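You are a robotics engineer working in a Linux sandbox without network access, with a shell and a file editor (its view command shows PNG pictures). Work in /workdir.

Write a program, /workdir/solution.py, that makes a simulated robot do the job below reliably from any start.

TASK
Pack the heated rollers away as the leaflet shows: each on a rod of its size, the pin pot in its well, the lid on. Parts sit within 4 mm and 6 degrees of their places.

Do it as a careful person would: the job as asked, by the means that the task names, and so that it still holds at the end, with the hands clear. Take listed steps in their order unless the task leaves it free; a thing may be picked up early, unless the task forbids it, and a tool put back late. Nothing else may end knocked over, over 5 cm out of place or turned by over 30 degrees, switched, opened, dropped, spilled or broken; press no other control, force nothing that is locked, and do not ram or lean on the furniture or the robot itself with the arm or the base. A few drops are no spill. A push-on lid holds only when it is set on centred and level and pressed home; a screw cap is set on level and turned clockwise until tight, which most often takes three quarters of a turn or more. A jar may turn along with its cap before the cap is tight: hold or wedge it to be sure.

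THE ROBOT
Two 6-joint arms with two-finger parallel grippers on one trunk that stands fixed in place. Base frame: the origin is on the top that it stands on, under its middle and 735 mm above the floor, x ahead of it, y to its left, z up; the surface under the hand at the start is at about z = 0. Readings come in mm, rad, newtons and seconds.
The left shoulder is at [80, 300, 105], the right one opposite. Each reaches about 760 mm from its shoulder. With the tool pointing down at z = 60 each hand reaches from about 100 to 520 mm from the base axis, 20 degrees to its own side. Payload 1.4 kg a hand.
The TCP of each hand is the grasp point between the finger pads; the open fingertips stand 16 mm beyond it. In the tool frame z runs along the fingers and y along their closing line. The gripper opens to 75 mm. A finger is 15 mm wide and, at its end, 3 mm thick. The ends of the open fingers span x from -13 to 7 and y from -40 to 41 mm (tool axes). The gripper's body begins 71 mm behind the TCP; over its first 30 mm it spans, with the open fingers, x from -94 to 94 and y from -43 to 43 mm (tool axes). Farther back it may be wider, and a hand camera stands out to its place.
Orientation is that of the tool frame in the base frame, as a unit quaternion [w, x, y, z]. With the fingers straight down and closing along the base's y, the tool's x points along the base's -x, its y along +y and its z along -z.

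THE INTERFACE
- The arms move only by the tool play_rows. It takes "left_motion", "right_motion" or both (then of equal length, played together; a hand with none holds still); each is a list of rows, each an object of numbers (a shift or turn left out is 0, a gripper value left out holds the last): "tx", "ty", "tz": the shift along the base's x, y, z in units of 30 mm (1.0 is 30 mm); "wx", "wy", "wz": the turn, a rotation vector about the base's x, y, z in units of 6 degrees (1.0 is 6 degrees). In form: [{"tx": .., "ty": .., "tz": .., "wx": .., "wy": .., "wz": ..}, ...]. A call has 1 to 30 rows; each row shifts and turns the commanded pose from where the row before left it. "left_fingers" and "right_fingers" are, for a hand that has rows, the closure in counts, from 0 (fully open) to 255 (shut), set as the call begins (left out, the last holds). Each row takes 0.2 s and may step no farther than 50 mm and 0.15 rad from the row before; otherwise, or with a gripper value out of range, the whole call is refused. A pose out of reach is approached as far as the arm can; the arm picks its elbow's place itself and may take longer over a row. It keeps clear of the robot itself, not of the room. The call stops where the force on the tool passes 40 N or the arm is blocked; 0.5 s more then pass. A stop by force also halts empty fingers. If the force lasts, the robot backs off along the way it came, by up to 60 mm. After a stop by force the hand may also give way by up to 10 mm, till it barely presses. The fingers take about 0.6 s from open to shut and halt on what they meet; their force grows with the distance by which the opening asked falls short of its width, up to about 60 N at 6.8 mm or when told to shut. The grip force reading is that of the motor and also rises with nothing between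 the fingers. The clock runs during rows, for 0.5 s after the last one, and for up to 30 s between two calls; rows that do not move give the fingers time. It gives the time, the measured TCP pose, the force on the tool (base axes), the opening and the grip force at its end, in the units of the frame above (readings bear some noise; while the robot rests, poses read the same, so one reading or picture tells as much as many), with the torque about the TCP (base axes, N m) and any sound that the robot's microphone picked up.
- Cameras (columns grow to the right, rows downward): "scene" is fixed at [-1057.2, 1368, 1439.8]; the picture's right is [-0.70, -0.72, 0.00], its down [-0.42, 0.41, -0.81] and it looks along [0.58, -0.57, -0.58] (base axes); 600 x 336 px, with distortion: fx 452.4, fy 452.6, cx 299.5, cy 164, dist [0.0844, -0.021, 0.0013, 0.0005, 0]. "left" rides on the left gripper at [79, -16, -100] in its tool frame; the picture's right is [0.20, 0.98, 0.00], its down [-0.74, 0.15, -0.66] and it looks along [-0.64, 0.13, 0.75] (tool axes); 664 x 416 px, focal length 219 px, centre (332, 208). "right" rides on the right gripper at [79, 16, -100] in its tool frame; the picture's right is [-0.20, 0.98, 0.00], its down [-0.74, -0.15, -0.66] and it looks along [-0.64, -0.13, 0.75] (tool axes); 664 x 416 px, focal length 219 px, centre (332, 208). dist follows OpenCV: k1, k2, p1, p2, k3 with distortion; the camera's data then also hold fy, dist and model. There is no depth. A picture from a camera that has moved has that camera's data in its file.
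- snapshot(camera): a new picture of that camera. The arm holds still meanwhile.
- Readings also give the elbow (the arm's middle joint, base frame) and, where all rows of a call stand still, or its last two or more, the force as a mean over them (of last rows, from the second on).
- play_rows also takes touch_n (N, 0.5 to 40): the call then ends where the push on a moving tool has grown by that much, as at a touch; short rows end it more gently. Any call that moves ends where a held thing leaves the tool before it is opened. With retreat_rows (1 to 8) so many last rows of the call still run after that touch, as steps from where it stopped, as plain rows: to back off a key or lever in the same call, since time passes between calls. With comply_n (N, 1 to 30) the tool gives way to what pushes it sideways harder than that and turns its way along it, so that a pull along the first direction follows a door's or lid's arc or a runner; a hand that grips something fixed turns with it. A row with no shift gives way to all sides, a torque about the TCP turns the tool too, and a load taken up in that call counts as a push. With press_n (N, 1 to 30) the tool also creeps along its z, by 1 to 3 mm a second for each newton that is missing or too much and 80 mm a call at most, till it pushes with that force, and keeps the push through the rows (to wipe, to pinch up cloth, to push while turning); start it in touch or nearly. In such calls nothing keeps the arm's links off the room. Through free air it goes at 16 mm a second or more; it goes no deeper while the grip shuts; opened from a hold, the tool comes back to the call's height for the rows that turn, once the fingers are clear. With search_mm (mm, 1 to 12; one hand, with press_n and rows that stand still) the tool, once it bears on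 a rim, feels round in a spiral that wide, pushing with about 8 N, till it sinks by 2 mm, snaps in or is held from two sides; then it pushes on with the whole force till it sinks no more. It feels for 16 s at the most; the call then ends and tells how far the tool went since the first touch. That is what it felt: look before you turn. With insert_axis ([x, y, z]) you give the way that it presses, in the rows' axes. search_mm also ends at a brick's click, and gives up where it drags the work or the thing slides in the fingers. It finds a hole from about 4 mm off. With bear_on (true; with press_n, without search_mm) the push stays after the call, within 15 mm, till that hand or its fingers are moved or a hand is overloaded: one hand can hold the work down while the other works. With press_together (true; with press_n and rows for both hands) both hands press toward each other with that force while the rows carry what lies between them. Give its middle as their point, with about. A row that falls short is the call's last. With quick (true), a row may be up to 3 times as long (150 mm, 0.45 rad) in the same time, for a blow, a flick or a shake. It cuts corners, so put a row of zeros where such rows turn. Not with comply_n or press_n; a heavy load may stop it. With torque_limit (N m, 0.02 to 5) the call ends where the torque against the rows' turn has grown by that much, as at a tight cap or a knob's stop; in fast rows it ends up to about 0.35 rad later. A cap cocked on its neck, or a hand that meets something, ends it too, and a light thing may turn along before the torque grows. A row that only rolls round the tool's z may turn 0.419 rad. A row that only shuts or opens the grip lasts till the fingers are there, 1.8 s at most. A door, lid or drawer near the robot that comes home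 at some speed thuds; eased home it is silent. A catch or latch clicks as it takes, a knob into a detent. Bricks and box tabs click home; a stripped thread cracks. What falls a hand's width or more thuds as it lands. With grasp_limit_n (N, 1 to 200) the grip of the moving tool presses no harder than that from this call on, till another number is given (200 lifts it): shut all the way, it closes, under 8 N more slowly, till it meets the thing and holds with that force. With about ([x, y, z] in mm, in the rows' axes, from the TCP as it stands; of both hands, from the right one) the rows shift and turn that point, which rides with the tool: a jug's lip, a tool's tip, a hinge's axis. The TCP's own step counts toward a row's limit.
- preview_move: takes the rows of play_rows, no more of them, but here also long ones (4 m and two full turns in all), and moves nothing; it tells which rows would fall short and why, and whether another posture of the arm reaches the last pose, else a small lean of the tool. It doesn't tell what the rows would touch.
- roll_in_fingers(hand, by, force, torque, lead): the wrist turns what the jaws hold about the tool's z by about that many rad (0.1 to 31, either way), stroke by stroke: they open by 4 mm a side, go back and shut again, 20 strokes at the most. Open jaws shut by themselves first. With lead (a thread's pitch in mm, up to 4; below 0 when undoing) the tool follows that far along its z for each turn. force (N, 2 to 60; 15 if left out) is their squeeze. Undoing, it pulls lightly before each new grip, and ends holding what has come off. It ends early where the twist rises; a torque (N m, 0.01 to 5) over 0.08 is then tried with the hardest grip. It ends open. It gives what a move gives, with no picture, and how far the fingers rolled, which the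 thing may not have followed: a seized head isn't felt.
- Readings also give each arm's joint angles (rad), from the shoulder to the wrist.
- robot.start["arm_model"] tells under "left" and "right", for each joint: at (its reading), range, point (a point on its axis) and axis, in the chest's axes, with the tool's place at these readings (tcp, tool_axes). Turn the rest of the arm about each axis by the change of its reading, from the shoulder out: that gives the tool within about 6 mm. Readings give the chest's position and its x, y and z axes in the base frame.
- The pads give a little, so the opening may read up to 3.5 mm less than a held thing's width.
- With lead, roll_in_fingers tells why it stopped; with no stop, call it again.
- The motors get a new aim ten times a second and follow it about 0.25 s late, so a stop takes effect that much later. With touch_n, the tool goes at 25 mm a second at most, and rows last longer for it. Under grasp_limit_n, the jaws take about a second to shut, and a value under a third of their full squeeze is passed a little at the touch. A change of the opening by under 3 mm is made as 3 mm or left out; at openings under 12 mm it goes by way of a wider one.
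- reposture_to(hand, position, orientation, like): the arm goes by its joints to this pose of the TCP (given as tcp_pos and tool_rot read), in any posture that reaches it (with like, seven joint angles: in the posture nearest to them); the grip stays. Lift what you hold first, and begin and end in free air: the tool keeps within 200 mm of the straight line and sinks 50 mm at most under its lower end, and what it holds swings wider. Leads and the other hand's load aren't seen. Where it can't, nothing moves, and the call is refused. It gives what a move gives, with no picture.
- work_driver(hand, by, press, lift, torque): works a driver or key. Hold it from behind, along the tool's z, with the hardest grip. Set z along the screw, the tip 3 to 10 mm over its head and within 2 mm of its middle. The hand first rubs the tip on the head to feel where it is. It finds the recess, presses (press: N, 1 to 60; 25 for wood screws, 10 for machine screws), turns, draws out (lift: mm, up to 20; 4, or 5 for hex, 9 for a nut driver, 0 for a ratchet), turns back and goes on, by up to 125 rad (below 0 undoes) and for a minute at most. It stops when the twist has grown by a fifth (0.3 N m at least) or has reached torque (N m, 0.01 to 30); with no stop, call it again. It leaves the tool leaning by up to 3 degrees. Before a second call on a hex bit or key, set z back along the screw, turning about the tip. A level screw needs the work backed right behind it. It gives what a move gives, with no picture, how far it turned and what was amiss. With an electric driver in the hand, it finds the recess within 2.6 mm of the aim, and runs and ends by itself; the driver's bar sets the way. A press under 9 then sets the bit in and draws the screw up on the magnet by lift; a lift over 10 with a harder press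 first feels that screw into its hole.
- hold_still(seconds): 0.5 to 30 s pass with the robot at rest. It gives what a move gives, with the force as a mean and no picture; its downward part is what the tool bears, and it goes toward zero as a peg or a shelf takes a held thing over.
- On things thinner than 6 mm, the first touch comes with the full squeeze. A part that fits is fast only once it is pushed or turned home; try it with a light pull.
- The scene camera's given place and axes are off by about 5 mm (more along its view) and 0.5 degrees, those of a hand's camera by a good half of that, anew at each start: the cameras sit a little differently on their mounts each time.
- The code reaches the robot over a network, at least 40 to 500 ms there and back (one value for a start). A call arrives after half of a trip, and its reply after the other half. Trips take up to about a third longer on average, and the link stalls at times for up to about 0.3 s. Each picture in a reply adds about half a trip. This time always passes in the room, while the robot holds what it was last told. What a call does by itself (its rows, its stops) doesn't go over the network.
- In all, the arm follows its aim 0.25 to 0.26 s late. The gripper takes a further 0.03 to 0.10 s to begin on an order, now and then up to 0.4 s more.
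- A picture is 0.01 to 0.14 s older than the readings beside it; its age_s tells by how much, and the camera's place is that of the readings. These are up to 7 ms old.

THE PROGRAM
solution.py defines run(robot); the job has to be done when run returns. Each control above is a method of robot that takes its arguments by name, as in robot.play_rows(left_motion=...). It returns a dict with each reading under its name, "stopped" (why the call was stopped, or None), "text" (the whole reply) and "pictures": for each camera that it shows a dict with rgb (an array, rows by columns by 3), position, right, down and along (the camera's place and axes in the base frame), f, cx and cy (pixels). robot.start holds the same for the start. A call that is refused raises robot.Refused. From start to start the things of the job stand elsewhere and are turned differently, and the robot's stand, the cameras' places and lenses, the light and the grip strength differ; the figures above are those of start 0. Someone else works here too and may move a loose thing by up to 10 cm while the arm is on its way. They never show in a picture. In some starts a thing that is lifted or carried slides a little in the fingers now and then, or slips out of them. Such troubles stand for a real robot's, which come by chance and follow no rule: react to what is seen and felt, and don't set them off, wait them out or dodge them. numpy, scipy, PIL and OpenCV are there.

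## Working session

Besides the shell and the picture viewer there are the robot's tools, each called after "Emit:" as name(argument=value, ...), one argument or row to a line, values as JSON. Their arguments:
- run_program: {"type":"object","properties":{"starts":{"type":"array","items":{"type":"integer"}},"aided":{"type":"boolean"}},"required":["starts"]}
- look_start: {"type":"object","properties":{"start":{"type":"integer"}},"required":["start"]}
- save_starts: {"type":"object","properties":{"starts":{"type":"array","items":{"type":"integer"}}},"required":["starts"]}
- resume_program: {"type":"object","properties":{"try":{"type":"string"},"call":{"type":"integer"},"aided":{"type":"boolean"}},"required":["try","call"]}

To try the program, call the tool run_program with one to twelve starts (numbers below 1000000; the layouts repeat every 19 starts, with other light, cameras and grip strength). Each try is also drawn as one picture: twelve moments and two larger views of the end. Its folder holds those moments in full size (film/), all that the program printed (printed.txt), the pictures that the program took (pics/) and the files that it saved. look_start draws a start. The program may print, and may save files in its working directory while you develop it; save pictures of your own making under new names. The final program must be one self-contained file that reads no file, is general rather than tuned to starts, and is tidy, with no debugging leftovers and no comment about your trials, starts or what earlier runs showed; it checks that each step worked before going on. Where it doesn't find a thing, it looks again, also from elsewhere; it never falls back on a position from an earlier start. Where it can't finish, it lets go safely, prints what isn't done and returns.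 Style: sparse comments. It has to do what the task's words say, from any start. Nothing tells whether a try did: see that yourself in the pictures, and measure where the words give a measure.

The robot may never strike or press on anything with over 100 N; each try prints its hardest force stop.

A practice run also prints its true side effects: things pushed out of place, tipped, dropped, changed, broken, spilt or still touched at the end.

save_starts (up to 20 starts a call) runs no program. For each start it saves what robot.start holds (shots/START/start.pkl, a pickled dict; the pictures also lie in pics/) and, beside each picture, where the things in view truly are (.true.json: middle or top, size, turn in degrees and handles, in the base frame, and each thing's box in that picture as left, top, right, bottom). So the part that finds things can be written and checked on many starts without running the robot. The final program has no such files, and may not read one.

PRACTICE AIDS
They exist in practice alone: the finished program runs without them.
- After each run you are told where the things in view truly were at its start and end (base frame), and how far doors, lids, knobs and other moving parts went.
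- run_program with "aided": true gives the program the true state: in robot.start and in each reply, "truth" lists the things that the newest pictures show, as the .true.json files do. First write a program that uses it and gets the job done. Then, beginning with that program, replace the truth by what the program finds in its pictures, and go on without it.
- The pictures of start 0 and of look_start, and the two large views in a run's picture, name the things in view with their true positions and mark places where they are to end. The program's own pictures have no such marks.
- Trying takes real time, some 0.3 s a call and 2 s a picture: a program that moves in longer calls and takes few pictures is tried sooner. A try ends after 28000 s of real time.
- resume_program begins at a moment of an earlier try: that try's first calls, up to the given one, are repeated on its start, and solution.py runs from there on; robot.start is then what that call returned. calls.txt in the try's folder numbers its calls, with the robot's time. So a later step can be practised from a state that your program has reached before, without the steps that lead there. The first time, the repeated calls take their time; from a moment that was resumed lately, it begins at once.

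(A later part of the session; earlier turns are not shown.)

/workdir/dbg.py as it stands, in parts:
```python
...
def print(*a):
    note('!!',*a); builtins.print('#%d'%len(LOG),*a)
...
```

Emit:
run_program(
  starts=[106,107,108,109,110,111],
)

```text
start 106: the program ran to its end; ended at 579 s after 300 calls; force stops 0; side effects: none; picture: runs/025_start106/film.png
truly, at the start (base frame, mm): roller heater middle [243.0, 25.0, 48.0], turned 29.0 degrees; large hair roller middle [408.0, -194.0, 35.0], turned -90.0 degrees; large hair roller middle [276.0, -318.0, 22.0], turned -168.0 degrees; medium hair roller middle [406.0, -330.0, 35.0], turned -90.0 degrees; medium hair roller middle [334.0, -194.0, 35.0], turned -90.0 degrees; small hair roller middle [412.0, -262.0, 35.0], turned -90.0 degrees; small hair roller middle [264.0, -210.0, 17.0], turned -10.0 degrees; hair pin pot middle [344.0, -290.0, 31.0], turned -90.0 degrees; roller heater lid middle [313.0, 348.0, 53.0], turned 178.0 degrees; roller tray middle [338.0, -260.0, 8.0], turned -90.0 degrees; roller leaflet middle [605.0, -8.0, 133.0], turned -85.0 degrees
truly, at the end (base frame, mm): roller heater middle [243.0, 25.0, 48.0], turned 29.0 degrees; large hair roller middle [156.0, 11.0, 75.0], turned -13.0 degrees; large hair roller middle [186.0, -43.0, 75.0], turned -31.0 degrees; medium hair roller middle [237.0, -14.0, 75.0], turned -29.0 degrees; medium hair roller middle [206.0, 39.0, 75.0], turned -43.0 degrees; small hair roller middle [282.0, 11.0, 75.0], turned -33.0 degrees; small hair roller middle [251.0, 65.0, 75.0], turned 149.0 degrees; hair pin pot middle [314.0, 64.0, 71.0], turned -24.0 degrees; roller heater lid middle [242.0, 25.0, 89.0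], turned -151.0 degrees; roller tray middle [338.0, -260.0, 8.0], turned -90.0 degrees
The rollers and the pin pot are packed and the lid is on.

start 107: the program ran to its end; ended at 548 s after 290 calls; force stops 0; side effects: none; picture: runs/025_start107/film.png
truly, at the start (base frame, mm): roller heater middle [357.0, 75.0, 48.0], turned 156.0 degrees; large hair roller middle [408.0, -144.0, 35.0], turned -90.0 degrees; large hair roller middle [276.0, -268.0, 22.0], turned -168.0 degrees; medium hair roller middle [406.0, -280.0, 35.0], turned -90.0 degrees; medium hair roller middle [334.0, -144.0, 35.0], turned -90.0 degrees; small hair roller middle [412.0, -212.0, 35.0], turned -90.0 degrees; small hair roller middle [264.0, -160.0, 17.0], turned -10.0 degrees; hair pin pot middle [344.0, -240.0, 31.0], turned -90.0 degrees; roller heater lid middle [364.0, 414.0, 53.0], turned 151.0 degrees; roller tray middle [338.0, -210.0, 8.0], turned -90.0 degrees; roller leaflet middle [620.0, 69.0, 133.0], turned -92.0 degrees
truly, at the end (base frame, mm): roller heater middle [357.0, 75.0, 48.0], turned 156.0 degrees; large hair roller middle [419.0, 13.0, 75.0], turned -48.0 degrees; large hair roller middle [445.0, 69.0, 75.0], turned 141.0 degrees; medium hair roller middle [393.0, 92.0, 75.0], turned -38.0 degrees; medium hair roller middle [367.0, 36.0, 75.0], turned -63.0 degrees; small hair roller middle [320.0, 57.0, 75.0], turned -54.0 degrees; small hair roller middle [345.0, 115.0, 75.0], turned 110.0 degrees; hair pin pot middle [283.0, 107.0, 71.0], turned -24.0 degrees; roller heater lid middle [356.0, 74.0, 89.0], turned 156.0 degrees; roller tray middle [338.0, -210.0, 8.0], turned -90.0 degrees; folded shorts middle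 [144.0, -795.0, 24.0], turned -89.0 degrees; folded shorts middle [136.0, -798.0, 8.0], turned -91.0 degrees
The rollers and the pin pot are packed and the lid is on.

start 108: the program ran to its end; ended at 436 s after 264 calls; force stops 0; side effects: none; picture: runs/025_start108/film.png
truly, at the start (base frame, mm): roller heater middle [365.0, -18.0, 48.0], turned 18.0 degrees; large hair roller middle [407.0, -250.0, 35.0], turned -91.0 degrees; large hair roller middle [274.0, -372.0, 22.0], turned -169.0 degrees; medium hair roller middle [404.0, -386.0, 35.0], turned -91.0 degrees; medium hair roller middle [333.0, -249.0, 35.0], turned -91.0 degrees; small hair roller middle [411.0, -318.0, 35.0], turned -91.0 degrees; small hair roller middle [263.0, -264.0, 17.0], turned -11.0 degrees; hair pin pot middle [342.0, -345.0, 31.0], turned -91.0 degrees; roller heater lid middle [271.0, 287.0, 53.0], turned -124.0 degrees; roller tray middle [337.0, -315.0, 8.0], turned -91.0 degrees; roller leaflet middle [623.0, -30.0, 133.0], turned -90.0 degrees
truly, at the end (base frame, mm): roller heater middle [365.0, -18.0, 48.0], turned 18.0 degrees; large hair roller middle [296.0, -73.0, 75.0], turned -30.0 degrees; large hair roller middle [278.0, -15.0, 75.0], turned 137.0 degrees; medium hair roller middle [332.0, 3.0, 75.0], turned -36.0 degrees; medium hair roller middle [351.0, -55.0, 75.0], turned -64.0 degrees; small hair roller middle [401.0, -39.0, 75.0], turned -49.0 degrees; small hair roller middle [382.0, 19.0, 75.0], turned 78.0 degrees; hair pin pot middle [443.0, 6.0, 71.0], turned -19.0 degrees; roller heater lid middle [366.0, -19.0, 89.0], turned -162.0 degrees; roller tray middle [337.0, -315.0, 8.0], turned -91.0 degrees
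The rollers and the pin pot are packed and the lid is on.

start 109: the program ran to its end; ended at 504 s after 283 calls; force stops 0; side effects: none; picture: runs/025_start109/film.png
truly, at the start (base frame, mm): roller heater middle [296.0, 66.0, 48.0], turned -18.0 degrees; large hair roller middle [402.0, -188.0, 35.0], turned -86.0 degrees; large hair roller middle [278.0, -320.0, 22.0], turned -164.0 degrees; medium hair roller middle [409.0, -324.0, 35.0], turned -86.0 degrees; medium hair roller middle [328.0, -193.0, 35.0], turned -86.0 degrees; small hair roller middle [410.0, -256.0, 35.0], turned -86.0 degrees; small hair roller middle [259.0, -213.0, 17.0], turned -6.0 degrees; hair pin pot middle [344.0, -288.0, 31.0], turned -86.0 degrees; roller heater lid middle [251.0, 367.0, 53.0], turned -112.0 degrees; roller tray middle [336.0, -259.0, 8.0], turned -86.0 degrees; roller leaflet middle [603.0, 3.0, 133.0], turned -86.0 degrees
truly, at the end (base frame, mm): roller heater middle [296.0, 66.0, 48.0], turned -18.0 degrees; large hair roller middle [209.0, 63.0, 75.0], turned -13.0 degrees; large hair roller middle [228.0, 122.0, 75.0], turned 92.0 degrees; medium hair roller middle [282.0, 104.0, 75.0], turned -14.0 degrees; medium hair roller middle [262.0, 45.0, 75.0], turned -34.0 degrees; small hair roller middle [312.0, 28.0, 75.0], turned -42.0 degrees; small hair roller middle [332.0, 87.0, 75.0], turned 103.0 degrees; hair pin pot middle [374.0, 40.0, 71.0], turned -54.0 degrees; roller heater lid middle [296.0, 66.0, 89.0], turned 162.0 degrees; roller tray middle [336.0, -259.0, 8.0], turned -86.0 degrees
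The rollers and the pin pot are packed and the lid is on.

start 110: the program ran to its end; ended at 579 s after 290 calls; force stops 0; side effects: none; picture: runs/025_start110/film.png
truly, at the start (base frame, mm): roller heater middle [319.0, 130.0, 48.0], turned -107.0 degrees; large hair roller middle [408.0, -94.0, 35.0], turned -90.0 degrees; large hair roller middle [276.0, -218.0, 22.0], turned -168.0 degrees; medium hair roller middle [406.0, -230.0, 35.0], turned -90.0 degrees; medium hair roller middle [334.0, -94.0, 35.0], turned -90.0 degrees; small hair roller middle [412.0, -162.0, 35.0], turned -90.0 degrees; small hair roller middle [264.0, -110.0, 17.0], turned -10.0 degrees; hair pin pot middle [344.0, -190.0, 31.0], turned -90.0 degrees; roller heater lid middle [331.0, 444.0, 53.0], turned -46.0 degrees; roller tray middle [338.0, -160.0, 8.0], turned -90.0 degrees; roller leaflet middle [611.0, 218.0, 133.0], turned -93.0 degrees
truly, at the end (base frame, mm): roller heater middle [319.0, 130.0, 48.0], turned -107.0 degrees; large hair roller middle [373.0, 199.0, 75.0], turned -54.0 degrees; large hair roller middle [314.0, 218.0, 75.0], turned -121.0 degrees; medium hair roller middle [296.0, 163.0, 75.0], turned -42.0 degrees; medium hair roller middle [356.0, 146.0, 75.0], turned -43.0 degrees; small hair roller middle [282.0, 113.0, 75.0], turned -48.0 degrees; small hair roller middle [340.0, 95.0, 75.0], turned 74.0 degrees; hair pin pot middle [295.0, 52.0, 71.0], turned -51.0 degrees; roller heater lid middle [319.0, 131.0, 89.0], turned -107.0 degrees; roller tray middle [339.0, -161.0, 8.0], turned -90.0 degrees; folded shorts middle [144.0, -745.0, 24.0], turned -89.0 degrees; folded shorts middle [136.0, -748.0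, 8.0], turned -91.0 degrees; roller leaflet middle [611.0, 218.0, 133.0], turned -93.0 degrees
Setback: the pin pot is not where it was.
The rollers and the pin pot are packed and the lid is on.

start 111: the program ran to its end; ended at 552 s after 297 calls; force stops 0; side effects: none; picture: runs/025_start111/film.png
truly, at the start (base frame, mm): roller heater middle [359.0, 236.0, 48.0], turned 151.0 degrees; large hair roller middle [398.0, 0.0, 35.0], turned -91.0 degrees; large hair roller middle [264.0, -122.0, 22.0], turned -169.0 degrees; medium hair roller middle [394.0, -136.0, 35.0], turned -91.0 degrees; medium hair roller middle [324.0, 1.0, 35.0], turned -91.0 degrees; small hair roller middle [401.0, -68.0, 35.0], turned -91.0 degrees; small hair roller middle [254.0, -14.0, 17.0], turned -11.0 degrees; hair pin pot middle [333.0, -95.0, 31.0], turned -91.0 degrees; roller heater lid middle [216.0, 554.0, 53.0], turned 139.0 degrees; roller leaflet middle [628.0, 184.0, 133.0], turned -91.0 degrees; roller tray middle [327.0, -65.0, 8.0], turned -91.0 degrees; pink pyjama shorts middle [522.0, -659.0, 34.0], its own corners (two of the hem, then the upper outer ends) [[476.0, -649.0, 1.0], [485.0, -778.0, 1.0], [589.0, -777.0, 6.0], [615.0, -629.0, 2.0]], the middle of its top edge [542.0, -735.0, 1.0], 18% lying open; folded shorts middle [136.0, -648.0, 8.0], turned -91.0 degrees; folded shorts middle [144.0, -645.0, 24.0], turned -89.0 degrees
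truly, at the end (base frame, mm): roller heater middle [359.0, 236.0, 48.0], turned 151.0 degrees; large hair roller middle [415.0, 170.0, 75.0], turned -45.0 degrees; large hair roller middle [445.0, 225.0, 75.0], turned 137.0 degrees; medium hair roller middle [395.0, 252.0, 75.0], turned -55.0 degrees; medium hair roller middle [365.0, 197.0, 75.0], turned -58.0 degrees; small hair roller middle [320.0, 222.0, 75.0], turned -58.0 degrees; small hair roller middle [349.0, 276.0, 75.0], turned 120.0 degrees; hair pin pot middle [287.0, 275.0, 71.0], turned -34.0 degrees; roller heater lid middle [358.0, 237.0, 89.0], turned 151.0 degrees; folded shorts middle [144.0, -645.0, 24.0], turned -89.0 degrees; folded shorts middle [136.0, -648.0, 8.0], turned -91.0 degrees; pink pyjama shorts middle [522.0, -659.0, 34.0], its own corners (two of the hem, then the upper outer ends) [[476.0, -649.0, 1.0], [485.0, -778.0, 1.0], [589.0, -777.0, 6.0], [615.0, -629.0, 2.0]], the middle of its top edge [542.0, -735.0, 1.0], 18% lying open; roller tray middle [328.0, -65.0, 8.0], turned -91.0 degrees
Setback: the lid cannot be seen where expected.
The rollers and the pin pot are packed and the lid is on.
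```

```bash
cd /workdir; ls runs/025_start106; cat runs/025_start111/printed.txt; cat > chk.py <<'E'
import numpy as np
def chk(name,h,yaw,L,M,S,pot,lid,lyaw):
    R=np.array([[np.cos(np.radians(yaw)),-np.sin(np.radians(yaw))],[np.sin(np.radians(yaw)),np.cos(np.radians(yaw))]])
    loc=lambda p:(np.array(p[:2])-h)@R
    out=[]
    for ps,x in((L,-82),(M,-25),(S,27)):
        for p in ps: l=loc(p);out.append(np.linalg.norm([l[0]-x,abs(l[1])-31,p[2]-75]))
        if len(ps)==2: assert loc(ps[0])[1]*loc(ps[1])[1]<0
    l=loc(pot);out.append(np.linalg.norm([l[0]-81,l[1],pot[2]-71]))
    l=loc(lid);out.append(np.linalg.norm([l[0],l[1],lid[2]-89]))
    print(name,np.round(out,1),'lid yaw',(lyaw-yaw+90)%180-90)
E
python - <<'E'
from chk import chk
chk(106,[243,25],29,[[156,11,75],[186,-43,75]],[[237,-14,75],[206,39,75]],[[282,11,75],[251,65,75]],[314,64,71],[242,25,89],-151)
chk(107,[357,75],156,[[419,13,75],[445,69,75]],[[393,92,75],[367,36,75]],[[320,57,75],[345,115,75]],[283,107,71],[356,74,89],156)
chk(108,[365,-18],18,[[296,-73,75],[278,-15,75]],[[332,3,75],[351,-55,75]],[[401,-39,75],[382,19,75]],[443,6,71],[366,-19,89],-162)
chk(109,[296,66],-18,[[209,63,75],[228,122,75]],[[282,104,75],[262,45,75]],[[312,28,75],[332,87,75]],[374,40,71],[296,66,89],162)
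chk(110,[319,130],-107,[[373,199,75],[314,218,75]],[[296,163,75],[356,146,75]],[[282,113,75],[340,95,75]],[295,52,71],[319,131,89],-107)
chk(111,[359,236],151,[[415,170,75],[445,225,75]],[[395,252,75],[365,197,75]],[[320,222,75],[349,276,75]],[287,275,71],[358,237,89],151)
E
```

```text
calls.txt
film
film.png
pics
printed.txt
solution.py
Setback: the lid cannot be seen where expected.
The rollers and the pin pot are packed and the lid is on.
106 [1.4 1.2 0.9 1.  0.4 0.6 0.3 1. ] lid yaw 0
107 [0.4 1.1 1.3 0.6 0.7 0.7 0.9 1.4] lid yaw 0
108 [0.6 1.3 0.8 0.3 0.8 1.2 1.4 1.4] lid yaw 0
109 [1.3 1.2 0.8 1.  0.2 0.8 1.4 0. ] lid yaw 0
110 [0.5 0.8 0.7 1.2 0.6 0.8 0.6 1. ] lid yaw 0
111 [1.1 1.8 1.3 0.9 0.4 1.4 1.2 1.4] lid yaw 0
```

View /workdir/runs/025_start111/film.png

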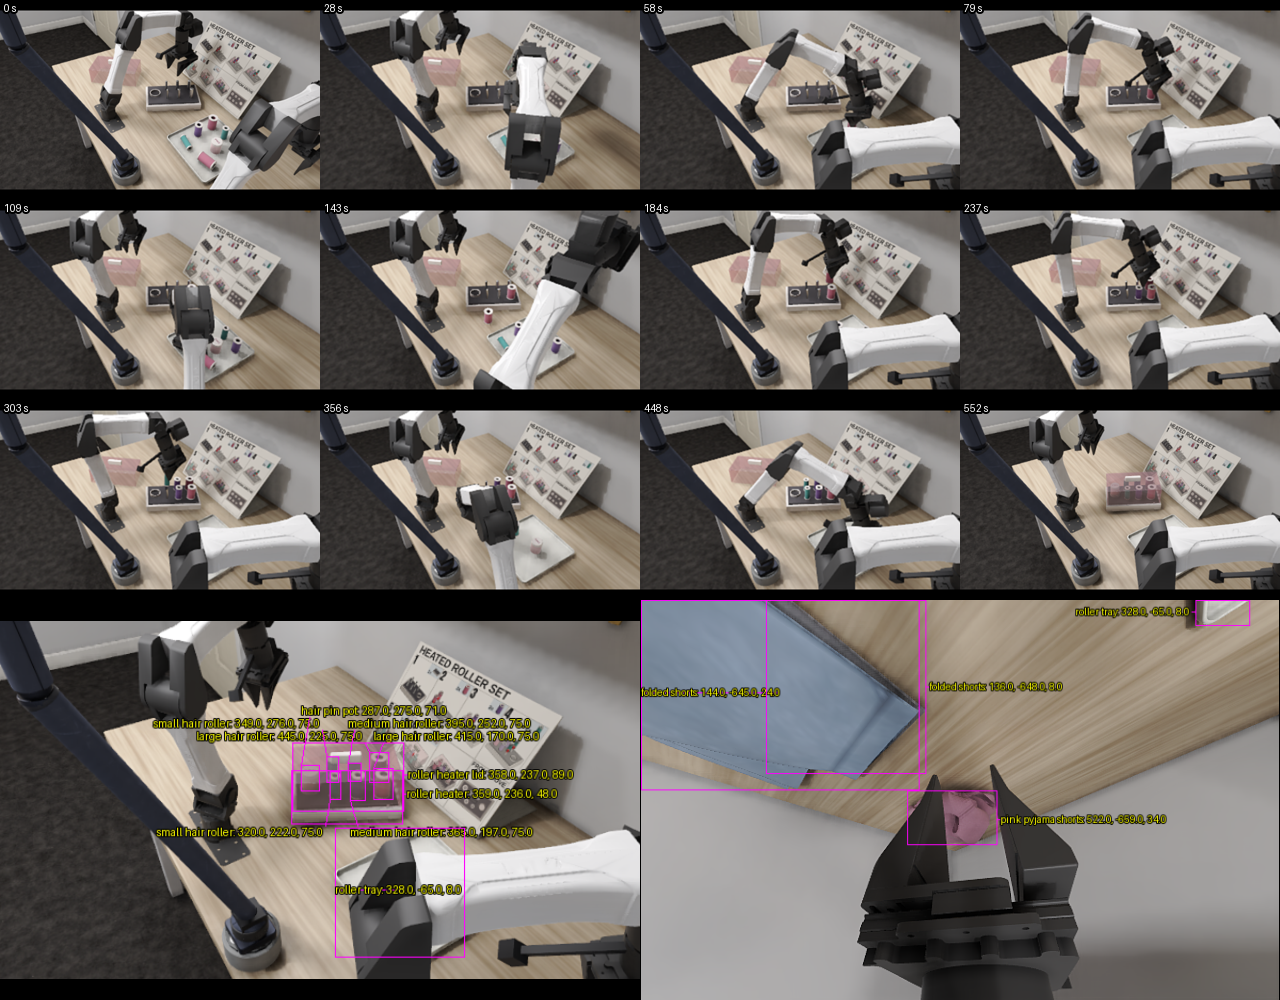

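```bash
cd /workdir; cat last.py; ls runs/025_start111/pics | tail -30 | tr '\n' ' '; python last.py 025_start111:-17,-16,-15,-14,-13,-12,-11,-10,-9
```

```text
import sys,glob,os,cv2,numpy as np
from tools import sheet
ims=[]
for a in sys.argv[1:]:
    run,idx=a.split(':')
    files=sorted([f for f in glob.glob('runs/'+run+'/pics/*.png') if not os.path.basename(f).startswith('000')],key=lambda f:int(os.path.basename(f).split('_')[0]))
    for i in idx.split(','):
        im=np.ascontiguousarray(cv2.imread(files[int(i)])[::-1,::-1,::-1]);cv2.putText(im,run+' '+os.path.basename(files[int(i)]),(5,20),0,.6,(255,255,0),2);ims.append(im)
sheet(ims,min(3,len(ims)),'v/a.png',.85)
299_left.json 299_left.png 300_left.json 300_left.png 303_left.json 303_left.png 307_left.json 307_left.png 310_left.json 310_left.png 313_left.json 313_left.png 317_left.json 317_left.png 319_left.json 319_left.png 322_left.json 322_left.png 324_left.json 324_left.png 326_left.json 326_left.png 328_left.json 328_left.png 330_left.json 330_left.png 332_left.json 332_left.png 337_left.json 337_left.png 
```

Emit:
run_program(
  starts=[112,113,114,115,116,117,118],
)

```text
start 112: the program ran to its end; ended at 485 s after 257 calls; force stops 0; side effects: none; picture: runs/026_start112/film.png
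truly, at the start (base frame, mm): roller heater middle [249.0, 24.0, 48.0], turned -65.0 degrees; large hair roller middle [408.0, -194.0, 35.0], turned -90.0 degrees; large hair roller middle [276.0, -318.0, 22.0], turned -168.0 degrees; medium hair roller middle [406.0, -330.0, 35.0], turned -90.0 degrees; medium hair roller middle [334.0, -194.0, 35.0], turned -90.0 degrees; small hair roller middle [412.0, -262.0, 35.0], turned -90.0 degrees; small hair roller middle [264.0, -210.0, 17.0], turned -10.0 degrees; hair pin pot middle [344.0, -290.0, 31.0], turned -90.0 degrees; roller heater lid middle [258.0, 359.0, 53.0], turned 118.0 degrees; roller tray middle [338.0, -260.0, 8.0], turned -90.0 degrees; roller leaflet middle [615.0, 46.0, 133.0], turned -92.0 degrees
truly, at the end (base frame, mm): roller heater middle [249.0, 24.0, 48.0], turned -65.0 degrees; large hair roller middle [186.0, 85.0, 75.0], turned -22.0 degrees; large hair roller middle [242.0, 112.0, 75.0], turned -18.0 degrees; medium hair roller middle [266.0, 60.0, 75.0], turned -53.0 degrees; medium hair roller middle [210.0, 33.0, 75.0], turned -74.0 degrees; small hair roller middle [289.0, 13.0, 75.0], turned -51.0 degrees; small hair roller middle [233.0, -15.0, 75.0], turned 86.0 degrees; hair pin pot middle [285.0, -50.0, 71.0], turned -31.0 degrees; roller heater lid middle [248.0, 24.0, 89.0], turned 115.0 degrees; roller tray middle [339.0, -260.0, 8.0], turned -90.0 degrees
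The rollers and the pin pot are packed and the lid is on.

start 113: the program ran to its end; ended at 511 s after 282 calls; force stops 0; side effects: none; picture: runs/026_start113/film.png
truly, at the start (base frame, mm): roller heater middle [364.0, 101.0, 48.0], turned 104.0 degrees; large hair roller middle [406.0, -142.0, 35.0], turned -90.0 degrees; large hair roller middle [273.0, -265.0, 22.0], turned -168.0 degrees; medium hair roller middle [403.0, -278.0, 35.0], turned -90.0 degrees; medium hair roller middle [332.0, -141.0, 35.0], turned -90.0 degrees; small hair roller middle [409.0, -210.0, 35.0], turned -90.0 degrees; small hair roller middle [262.0, -157.0, 17.0], turned -10.0 degrees; hair pin pot middle [341.0, -237.0, 31.0], turned -90.0 degrees; roller heater lid middle [325.0, 404.0, 53.0], turned 121.0 degrees; roller tray middle [335.0, -207.0, 8.0], turned -90.0 degrees; roller leaflet middle [595.0, 40.0, 133.0], turned -93.0 degrees
truly, at the end (base frame, mm): roller heater middle [364.0, 101.0, 48.0], turned 104.0 degrees; large hair roller middle [354.0, 14.0, 75.0], turned -53.0 degrees; large hair roller middle [414.0, 30.0, 75.0], turned 151.0 degrees; medium hair roller middle [400.0, 85.0, 75.0], turned -37.0 degrees; medium hair roller middle [340.0, 69.0, 75.0], turned -57.0 degrees; small hair roller middle [327.0, 121.0, 75.0], turned -37.0 degrees; small hair roller middle [388.0, 135.0, 75.0], turned 180.0 degrees; hair pin pot middle [346.0, 180.0, 71.0], turned -42.0 degrees; roller heater lid middle [364.0, 101.0, 89.0], turned 104.0 degrees; roller tray middle [335.0, -207.0, 8.0], turned -90.0 degrees; folded shorts middle [144.0, -795.0, 24.0], turned -89.0 degrees; folded shorts middle [136.0, -798.0,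 8.0], turned -91.0 degrees
The rollers and the pin pot are packed and the lid is on.

start 114: the program ran to its end; ended at 592 s after 301 calls; force stops 0; side effects: none; picture: runs/026_start114/film.png
truly, at the start (base frame, mm): roller heater middle [342.0, 173.0, 48.0], turned -99.0 degrees; large hair roller middle [399.0, -100.0, 35.0], turned -91.0 degrees; large hair roller middle [265.0, -222.0, 22.0], turned -169.0 degrees; medium hair roller middle [395.0, -236.0, 35.0], turned -91.0 degrees; medium hair roller middle [325.0, -99.0, 35.0], turned -91.0 degrees; small hair roller middle [402.0, -168.0, 35.0], turned -91.0 degrees; small hair roller middle [254.0, -114.0, 17.0], turned -11.0 degrees; hair pin pot middle [333.0, -195.0, 31.0], turned -91.0 degrees; roller heater lid middle [365.0, 472.0, 53.0], turned -45.0 degrees; roller tray middle [328.0, -165.0, 8.0], turned -91.0 degrees; roller leaflet middle [582.0, 61.0, 133.0], turned -88.0 degrees
truly, at the end (base frame, mm): roller heater middle [342.0, 173.0, 48.0], turned -99.0 degrees; large hair roller middle [385.0, 249.0, 75.0], turned -54.0 degrees; large hair roller middle [324.0, 260.0, 75.0], turned -157.0 degrees; medium hair roller middle [315.0, 202.0, 75.0], turned 22.0 degrees; medium hair roller middle [376.0, 193.0, 75.0], turned -32.0 degrees; small hair roller middle [307.0, 152.0, 75.0], turned -31.0 degrees; small hair roller middle [368.0, 142.0, 75.0], turned -90.0 degrees; hair pin pot middle [329.0, 94.0, 71.0], turned -64.0 degrees; roller heater lid middle [341.0, 173.0, 89.0], turned -99.0 degrees; roller tray middle [328.0, -165.0, 8.0], turned -91.0 degrees; folded shorts middle [144.0, -745.0, 24.0], turned -89.0 degrees; folded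 shorts middle [136.0, -748.0, 8.0], turned -91.0 degrees
The rollers and the pin pot are packed and the lid is on.

start 115: the program ran to its end; ended at 621 s after 262 calls; force stops 0; side effects: none; picture: runs/026_start115/film.png
truly, at the start (base frame, mm): roller heater middle [306.0, 139.0, 48.0], turned 171.0 degrees; large hair roller middle [401.0, -93.0, 35.0], turned -85.0 degrees; large hair roller middle [281.0, -228.0, 22.0], turned -163.0 degrees; medium hair roller middle [412.0, -228.0, 35.0], turned -85.0 degrees; medium hair roller middle [327.0, -99.0, 35.0], turned -85.0 degrees; small hair roller middle [411.0, -160.0, 35.0], turned -85.0 degrees; small hair roller middle [259.0, -122.0, 17.0], turned -5.0 degrees; hair pin pot middle [346.0, -194.0, 31.0], turned -85.0 degrees; roller heater lid middle [257.0, 466.0, 53.0], turned 57.0 degrees; roller tray middle [337.0, -165.0, 8.0], turned -85.0 degrees; roller leaflet middle [577.0, 198.0, 133.0], turned -93.0 degrees
truly, at the end (base frame, mm): roller heater middle [306.0, 139.0, 48.0], turned 171.0 degrees; large hair roller middle [392.0, 156.0, 75.0], turned -63.0 degrees; large hair roller middle [381.0, 95.0, 75.0], turned 111.0 degrees; medium hair roller middle [325.0, 104.0, 75.0], turned -31.0 degrees; medium hair roller middle [335.0, 166.0, 75.0], turned -47.0 degrees; small hair roller middle [273.0, 113.0, 75.0], turned -36.0 degrees; small hair roller middle [284.0, 174.0, 75.0], turned 111.0 degrees; roller heater lid middle [306.0, 139.0, 89.0], turned -10.0 degrees; roller tray middle [337.0, -165.0, 8.0], turned -85.0 degrees; folded shorts middle [144.0, -745.0, 24.0], turned -89.0 degrees; folded shorts middle [136.0, -748.0, 8.0],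 turned -91.0 degrees; roller leaflet middle [577.0, 198.0, 133.0], turned -93.0 degrees
The rollers and the pin pot are packed and the lid is on.

start 116: the program ran to its end; ended at 602 s after 303 calls; force stops 0; side effects: none; picture: runs/026_start116/film.png
truly, at the start (base frame, mm): roller heater middle [350.0, 156.0, 48.0], turned 173.0 degrees; large hair roller middle [408.0, -44.0, 35.0], turned -90.0 degrees; large hair roller middle [276.0, -168.0, 22.0], turned -168.0 degrees; medium hair roller middle [406.0, -180.0, 35.0], turned -90.0 degrees; medium hair roller middle [334.0, -44.0, 35.0], turned -90.0 degrees; small hair roller middle [412.0, -112.0, 35.0], turned -90.0 degrees; small hair roller middle [264.0, -60.0, 17.0], turned -10.0 degrees; hair pin pot middle [344.0, -140.0, 31.0], turned -90.0 degrees; roller heater lid middle [333.0, 452.0, 53.0], turned 27.0 degrees; roller leaflet middle [608.0, 263.0, 133.0], turned -93.0 degrees; roller tray middle [338.0, -110.0, 8.0], turned -90.0 degrees; pink pyjama shorts middle [522.0, -709.0, 34.0], its own corners (two of the hem, then the upper outer ends) [[476.0, -699.0, 1.0], [485.0, -828.0, 1.0], [589.0, -827.0, 6.0], [615.0, -679.0, 2.0]], the middle of its top edge [542.0, -785.0, 1.0], 18% lying open
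truly, at the end (base frame, mm): roller heater middle [350.0, 156.0, 48.0], turned 173.0 degrees; large hair roller middle [435.0, 176.0, 75.0], turned -55.0 degrees; large hair roller middle [427.0, 114.0, 75.0], turned -142.0 degrees; medium hair roller middle [371.0, 122.0, 75.0], turned 35.0 degrees; medium hair roller middle [378.0, 183.0, 75.0], turned -59.0 degrees; small hair roller middle [319.0, 128.0, 75.0], turned -34.0 degrees; small hair roller middle [327.0, 190.0, 75.0], turned 83.0 degrees; hair pin pot middle [270.0, 166.0, 71.0], turned -65.0 degrees; roller heater lid middle [350.0, 155.0, 89.0], turned -7.0 degrees; folded shorts middle [144.0, -695.0, 24.0], turned -89.0 degrees; folded shorts middle [136.0, -698.0, 8.0], turned -91.0 degrees; roller tray middle [338.0, -110.0, 8.0], turned -90.0 degrees; roller leaflet middle [608.0, 263.0, 133.0], turned -93.0 degrees; pink pyjama shorts middle [522.0, -709.0, 34.0], its own corners (two of the hem, then the upper outer ends) [[476.0, -699.0, 1.0], [485.0, -828.0, 1.0], [589.0, -827.0, 6.0], [615.0, -679.0, 2.0]], the middle of its top edge [542.0, -785.0, 1.0], 18% lying open
Setback: the right arm does not reach that far.
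The rollers and the pin pot are packed and the lid is on.

start 117: the program ran to its end; ended at 514 s after 280 calls; force stops 0; side effects: none; picture: runs/026_start117/film.png
truly, at the start (base frame, mm): roller heater middle [276.0, 131.0, 48.0], turned 58.0 degrees; large hair roller middle [358.0, -94.0, 35.0], turned -90.0 degrees; large hair roller middle [226.0, -218.0, 22.0], turned -168.0 degrees; medium hair roller middle [356.0, -230.0, 35.0], turned -90.0 degrees; medium hair roller middle [284.0, -94.0, 35.0], turned -90.0 degrees; small hair roller middle [362.0, -162.0, 35.0], turned -90.0 degrees; small hair roller middle [214.0, -110.0, 17.0], turned -10.0 degrees; hair pin pot middle [294.0, -190.0, 31.0], turned -90.0 degrees; roller heater lid middle [276.0, 436.0, 53.0], turned 63.0 degrees; roller leaflet middle [560.0, 214.0, 133.0], turned -85.0 degrees; roller tray middle [288.0, -160.0, 8.0], turned -90.0 degrees
truly, at the end (base frame, mm): roller heater middle [276.0, 131.0, 48.0], turned 58.0 degrees; large hair roller middle [258.0, 45.0, 75.0], turned -81.0 degrees; large hair roller middle [206.0, 78.0, 75.0], turned 134.0 degrees; medium hair roller middle [237.0, 126.0, 75.0], turned -24.0 degrees; medium hair roller middle [289.0, 93.0, 75.0], turned -85.0 degrees; small hair roller middle [317.0, 137.0, 75.0], turned -46.0 degrees; small hair roller middle [264.0, 170.0, 75.0], turned 101.0 degrees; hair pin pot middle [319.0, 200.0, 71.0], turned -35.0 degrees; roller heater lid middle [275.0, 130.0, 89.0], turned -122.0 degrees; roller tray middle [288.0, -160.0, 8.0], turned -90.0 degrees; roller leaflet middle [560.0, 214.0, 133.0], turned -85.0 degrees; folded shorts middle [94.0, -745.0, 24.0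], turned -89.0 degrees; folded shorts middle [86.0, -748.0, 8.0], turned -91.0 degrees; pink pyjama shorts middle [472.0, -759.0, 34.0], its own corners (two of the hem, then the upper outer ends) [[426.0, -749.0, 1.0], [435.0, -878.0, 1.0], [539.0, -877.0, 6.0], [565.0, -729.0, 2.0]], the middle of its top edge [492.0, -835.0, 1.0], 18% lying open
The rollers and the pin pot are packed and the lid is on.

start 118: the program ran to its end; ended at 529 s after 279 calls; force stops 0; side effects: none; picture: runs/026_start118/film.png
truly, at the start (base frame, mm): roller heater middle [296.0, 73.0, 48.0], turned 176.0 degrees; large hair roller middle [408.0, -94.0, 35.0], turned -90.0 degrees; large hair roller middle [276.0, -218.0, 22.0], turned -168.0 degrees; medium hair roller middle [406.0, -230.0, 35.0], turned -90.0 degrees; medium hair roller middle [334.0, -94.0, 35.0], turned -90.0 degrees; small hair roller middle [412.0, -162.0, 35.0], turned -90.0 degrees; small hair roller middle [264.0, -110.0, 17.0], turned -10.0 degrees; hair pin pot middle [344.0, -190.0, 31.0], turned -90.0 degrees; roller heater lid middle [251.0, 468.0, 53.0], turned -154.0 degrees; roller tray middle [338.0, -160.0, 8.0], turned -90.0 degrees; roller leaflet middle [622.0, 88.0, 133.0], turned -89.0 degrees
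truly, at the end (base frame, mm): roller heater middle [296.0, 73.0, 48.0], turned 176.0 degrees; large hair roller middle [376.0, 35.0, 75.0], turned -105.0 degrees; large hair roller middle [379.0, 97.0, 75.0], turned -98.0 degrees; medium hair roller middle [323.0, 101.0, 75.0], turned -25.0 degrees; medium hair roller middle [319.0, 39.0, 75.0], turned -44.0 degrees; small hair roller middle [266.0, 43.0, 75.0], turned -34.0 degrees; small hair roller middle [271.0, 106.0, 75.0], turned 86.0 degrees; hair pin pot middle [214.0, 79.0, 71.0], turned -59.0 degrees; roller heater lid middle [295.0, 72.0, 89.0], turned 176.0 degrees; roller tray middle [338.0, -160.0, 8.0], turned -90.0 degrees; folded shorts middle [144.0, -745.0, 24.0], turned -89.0 degrees; folded shorts middle [136.0, -748.0, 8.0], turned -91.0 degrees
The rollers and the pin pot are packed and the lid is on.
```

```bash
cd /workdir; cp v/a.png v/b.png; python - <<'E'
from chk import chk
chk(112,[249,24],-65,[[186,85,75],[242,112,75]],[[266,60,75],[210,33,75]],[[289,13,75],[233,-15,75]],[285,-50,71],[248,24,89],115)
chk(113,[364,101],104,[[354,14,75],[414,30,75]],[[400,85,75],[340,69,75]],[[327,121,75],[388,135,75]],[346,180,71],[364,101,89],104)
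chk(114,[342,173],-99,[[385,249,75],[324,260,75]],[[315,202,75],[376,193,75]],[[307,152,75],[368,142,75]],[329,94,71],[341,173,89],-99)
chk('115 (pot not listed)',[306,139],171,[[392,156,75],[381,95,75]],[[325,104,75],[335,166,75]],[[273,113,75],[284,174,75]],[0,0,0],[306,139,89],-10)
chk(116,[350,156],173,[[435,176,75],[427,114,75]],[[371,122,75],[378,183,75]],[[319,128,75],[327,190,75]],[270,166,71],[350,155,89],-7)
chk(117,[276,131],58,[[258,45,75],[206,78,75]],[[237,126,75],[289,93,75]],[[317,137,75],[264,170,75]],[319,200,71],[275,130,89],-122)
chk(118,[296,73],176,[[376,35,75],[379,97,75]],[[323,101,75],[319,39,75]],[[266,43,75],[271,106,75]],[214,79,71],[295,72,89],176)
E
python last.py 026_start115:-14,-13,-12,-11,-10,-1
```

```text
112 [0.3 0.7 0.6 0.7 0.6 1.6 1.9 1. ] lid yaw 0
113 [0.2 1.1 0.8 0.2 1.4 0.5 1.6 0. ] lid yaw 0
114 [0.5 1.2 0.6 0.6 0.8 0.7 1.1 1. ] lid yaw 0
115 (pot not listed) [8.000e-01 1.300e+00 1.000e+00 6.000e-01 1.500e+00 2.000e-01 2.813e+02
 0.000e+00] lid yaw -1
116 [0.8 1.4 0.2 0.9 0.7 0.1 0.4 1. ] lid yaw 0
117 [0.8 0.3 0.6 0.4 0.6 0.3 0.3 1.4] lid yaw 0
118 [1.4 1.5 1.2 1.4 1.3 0.3 1.2 1.4] lid yaw 0
```

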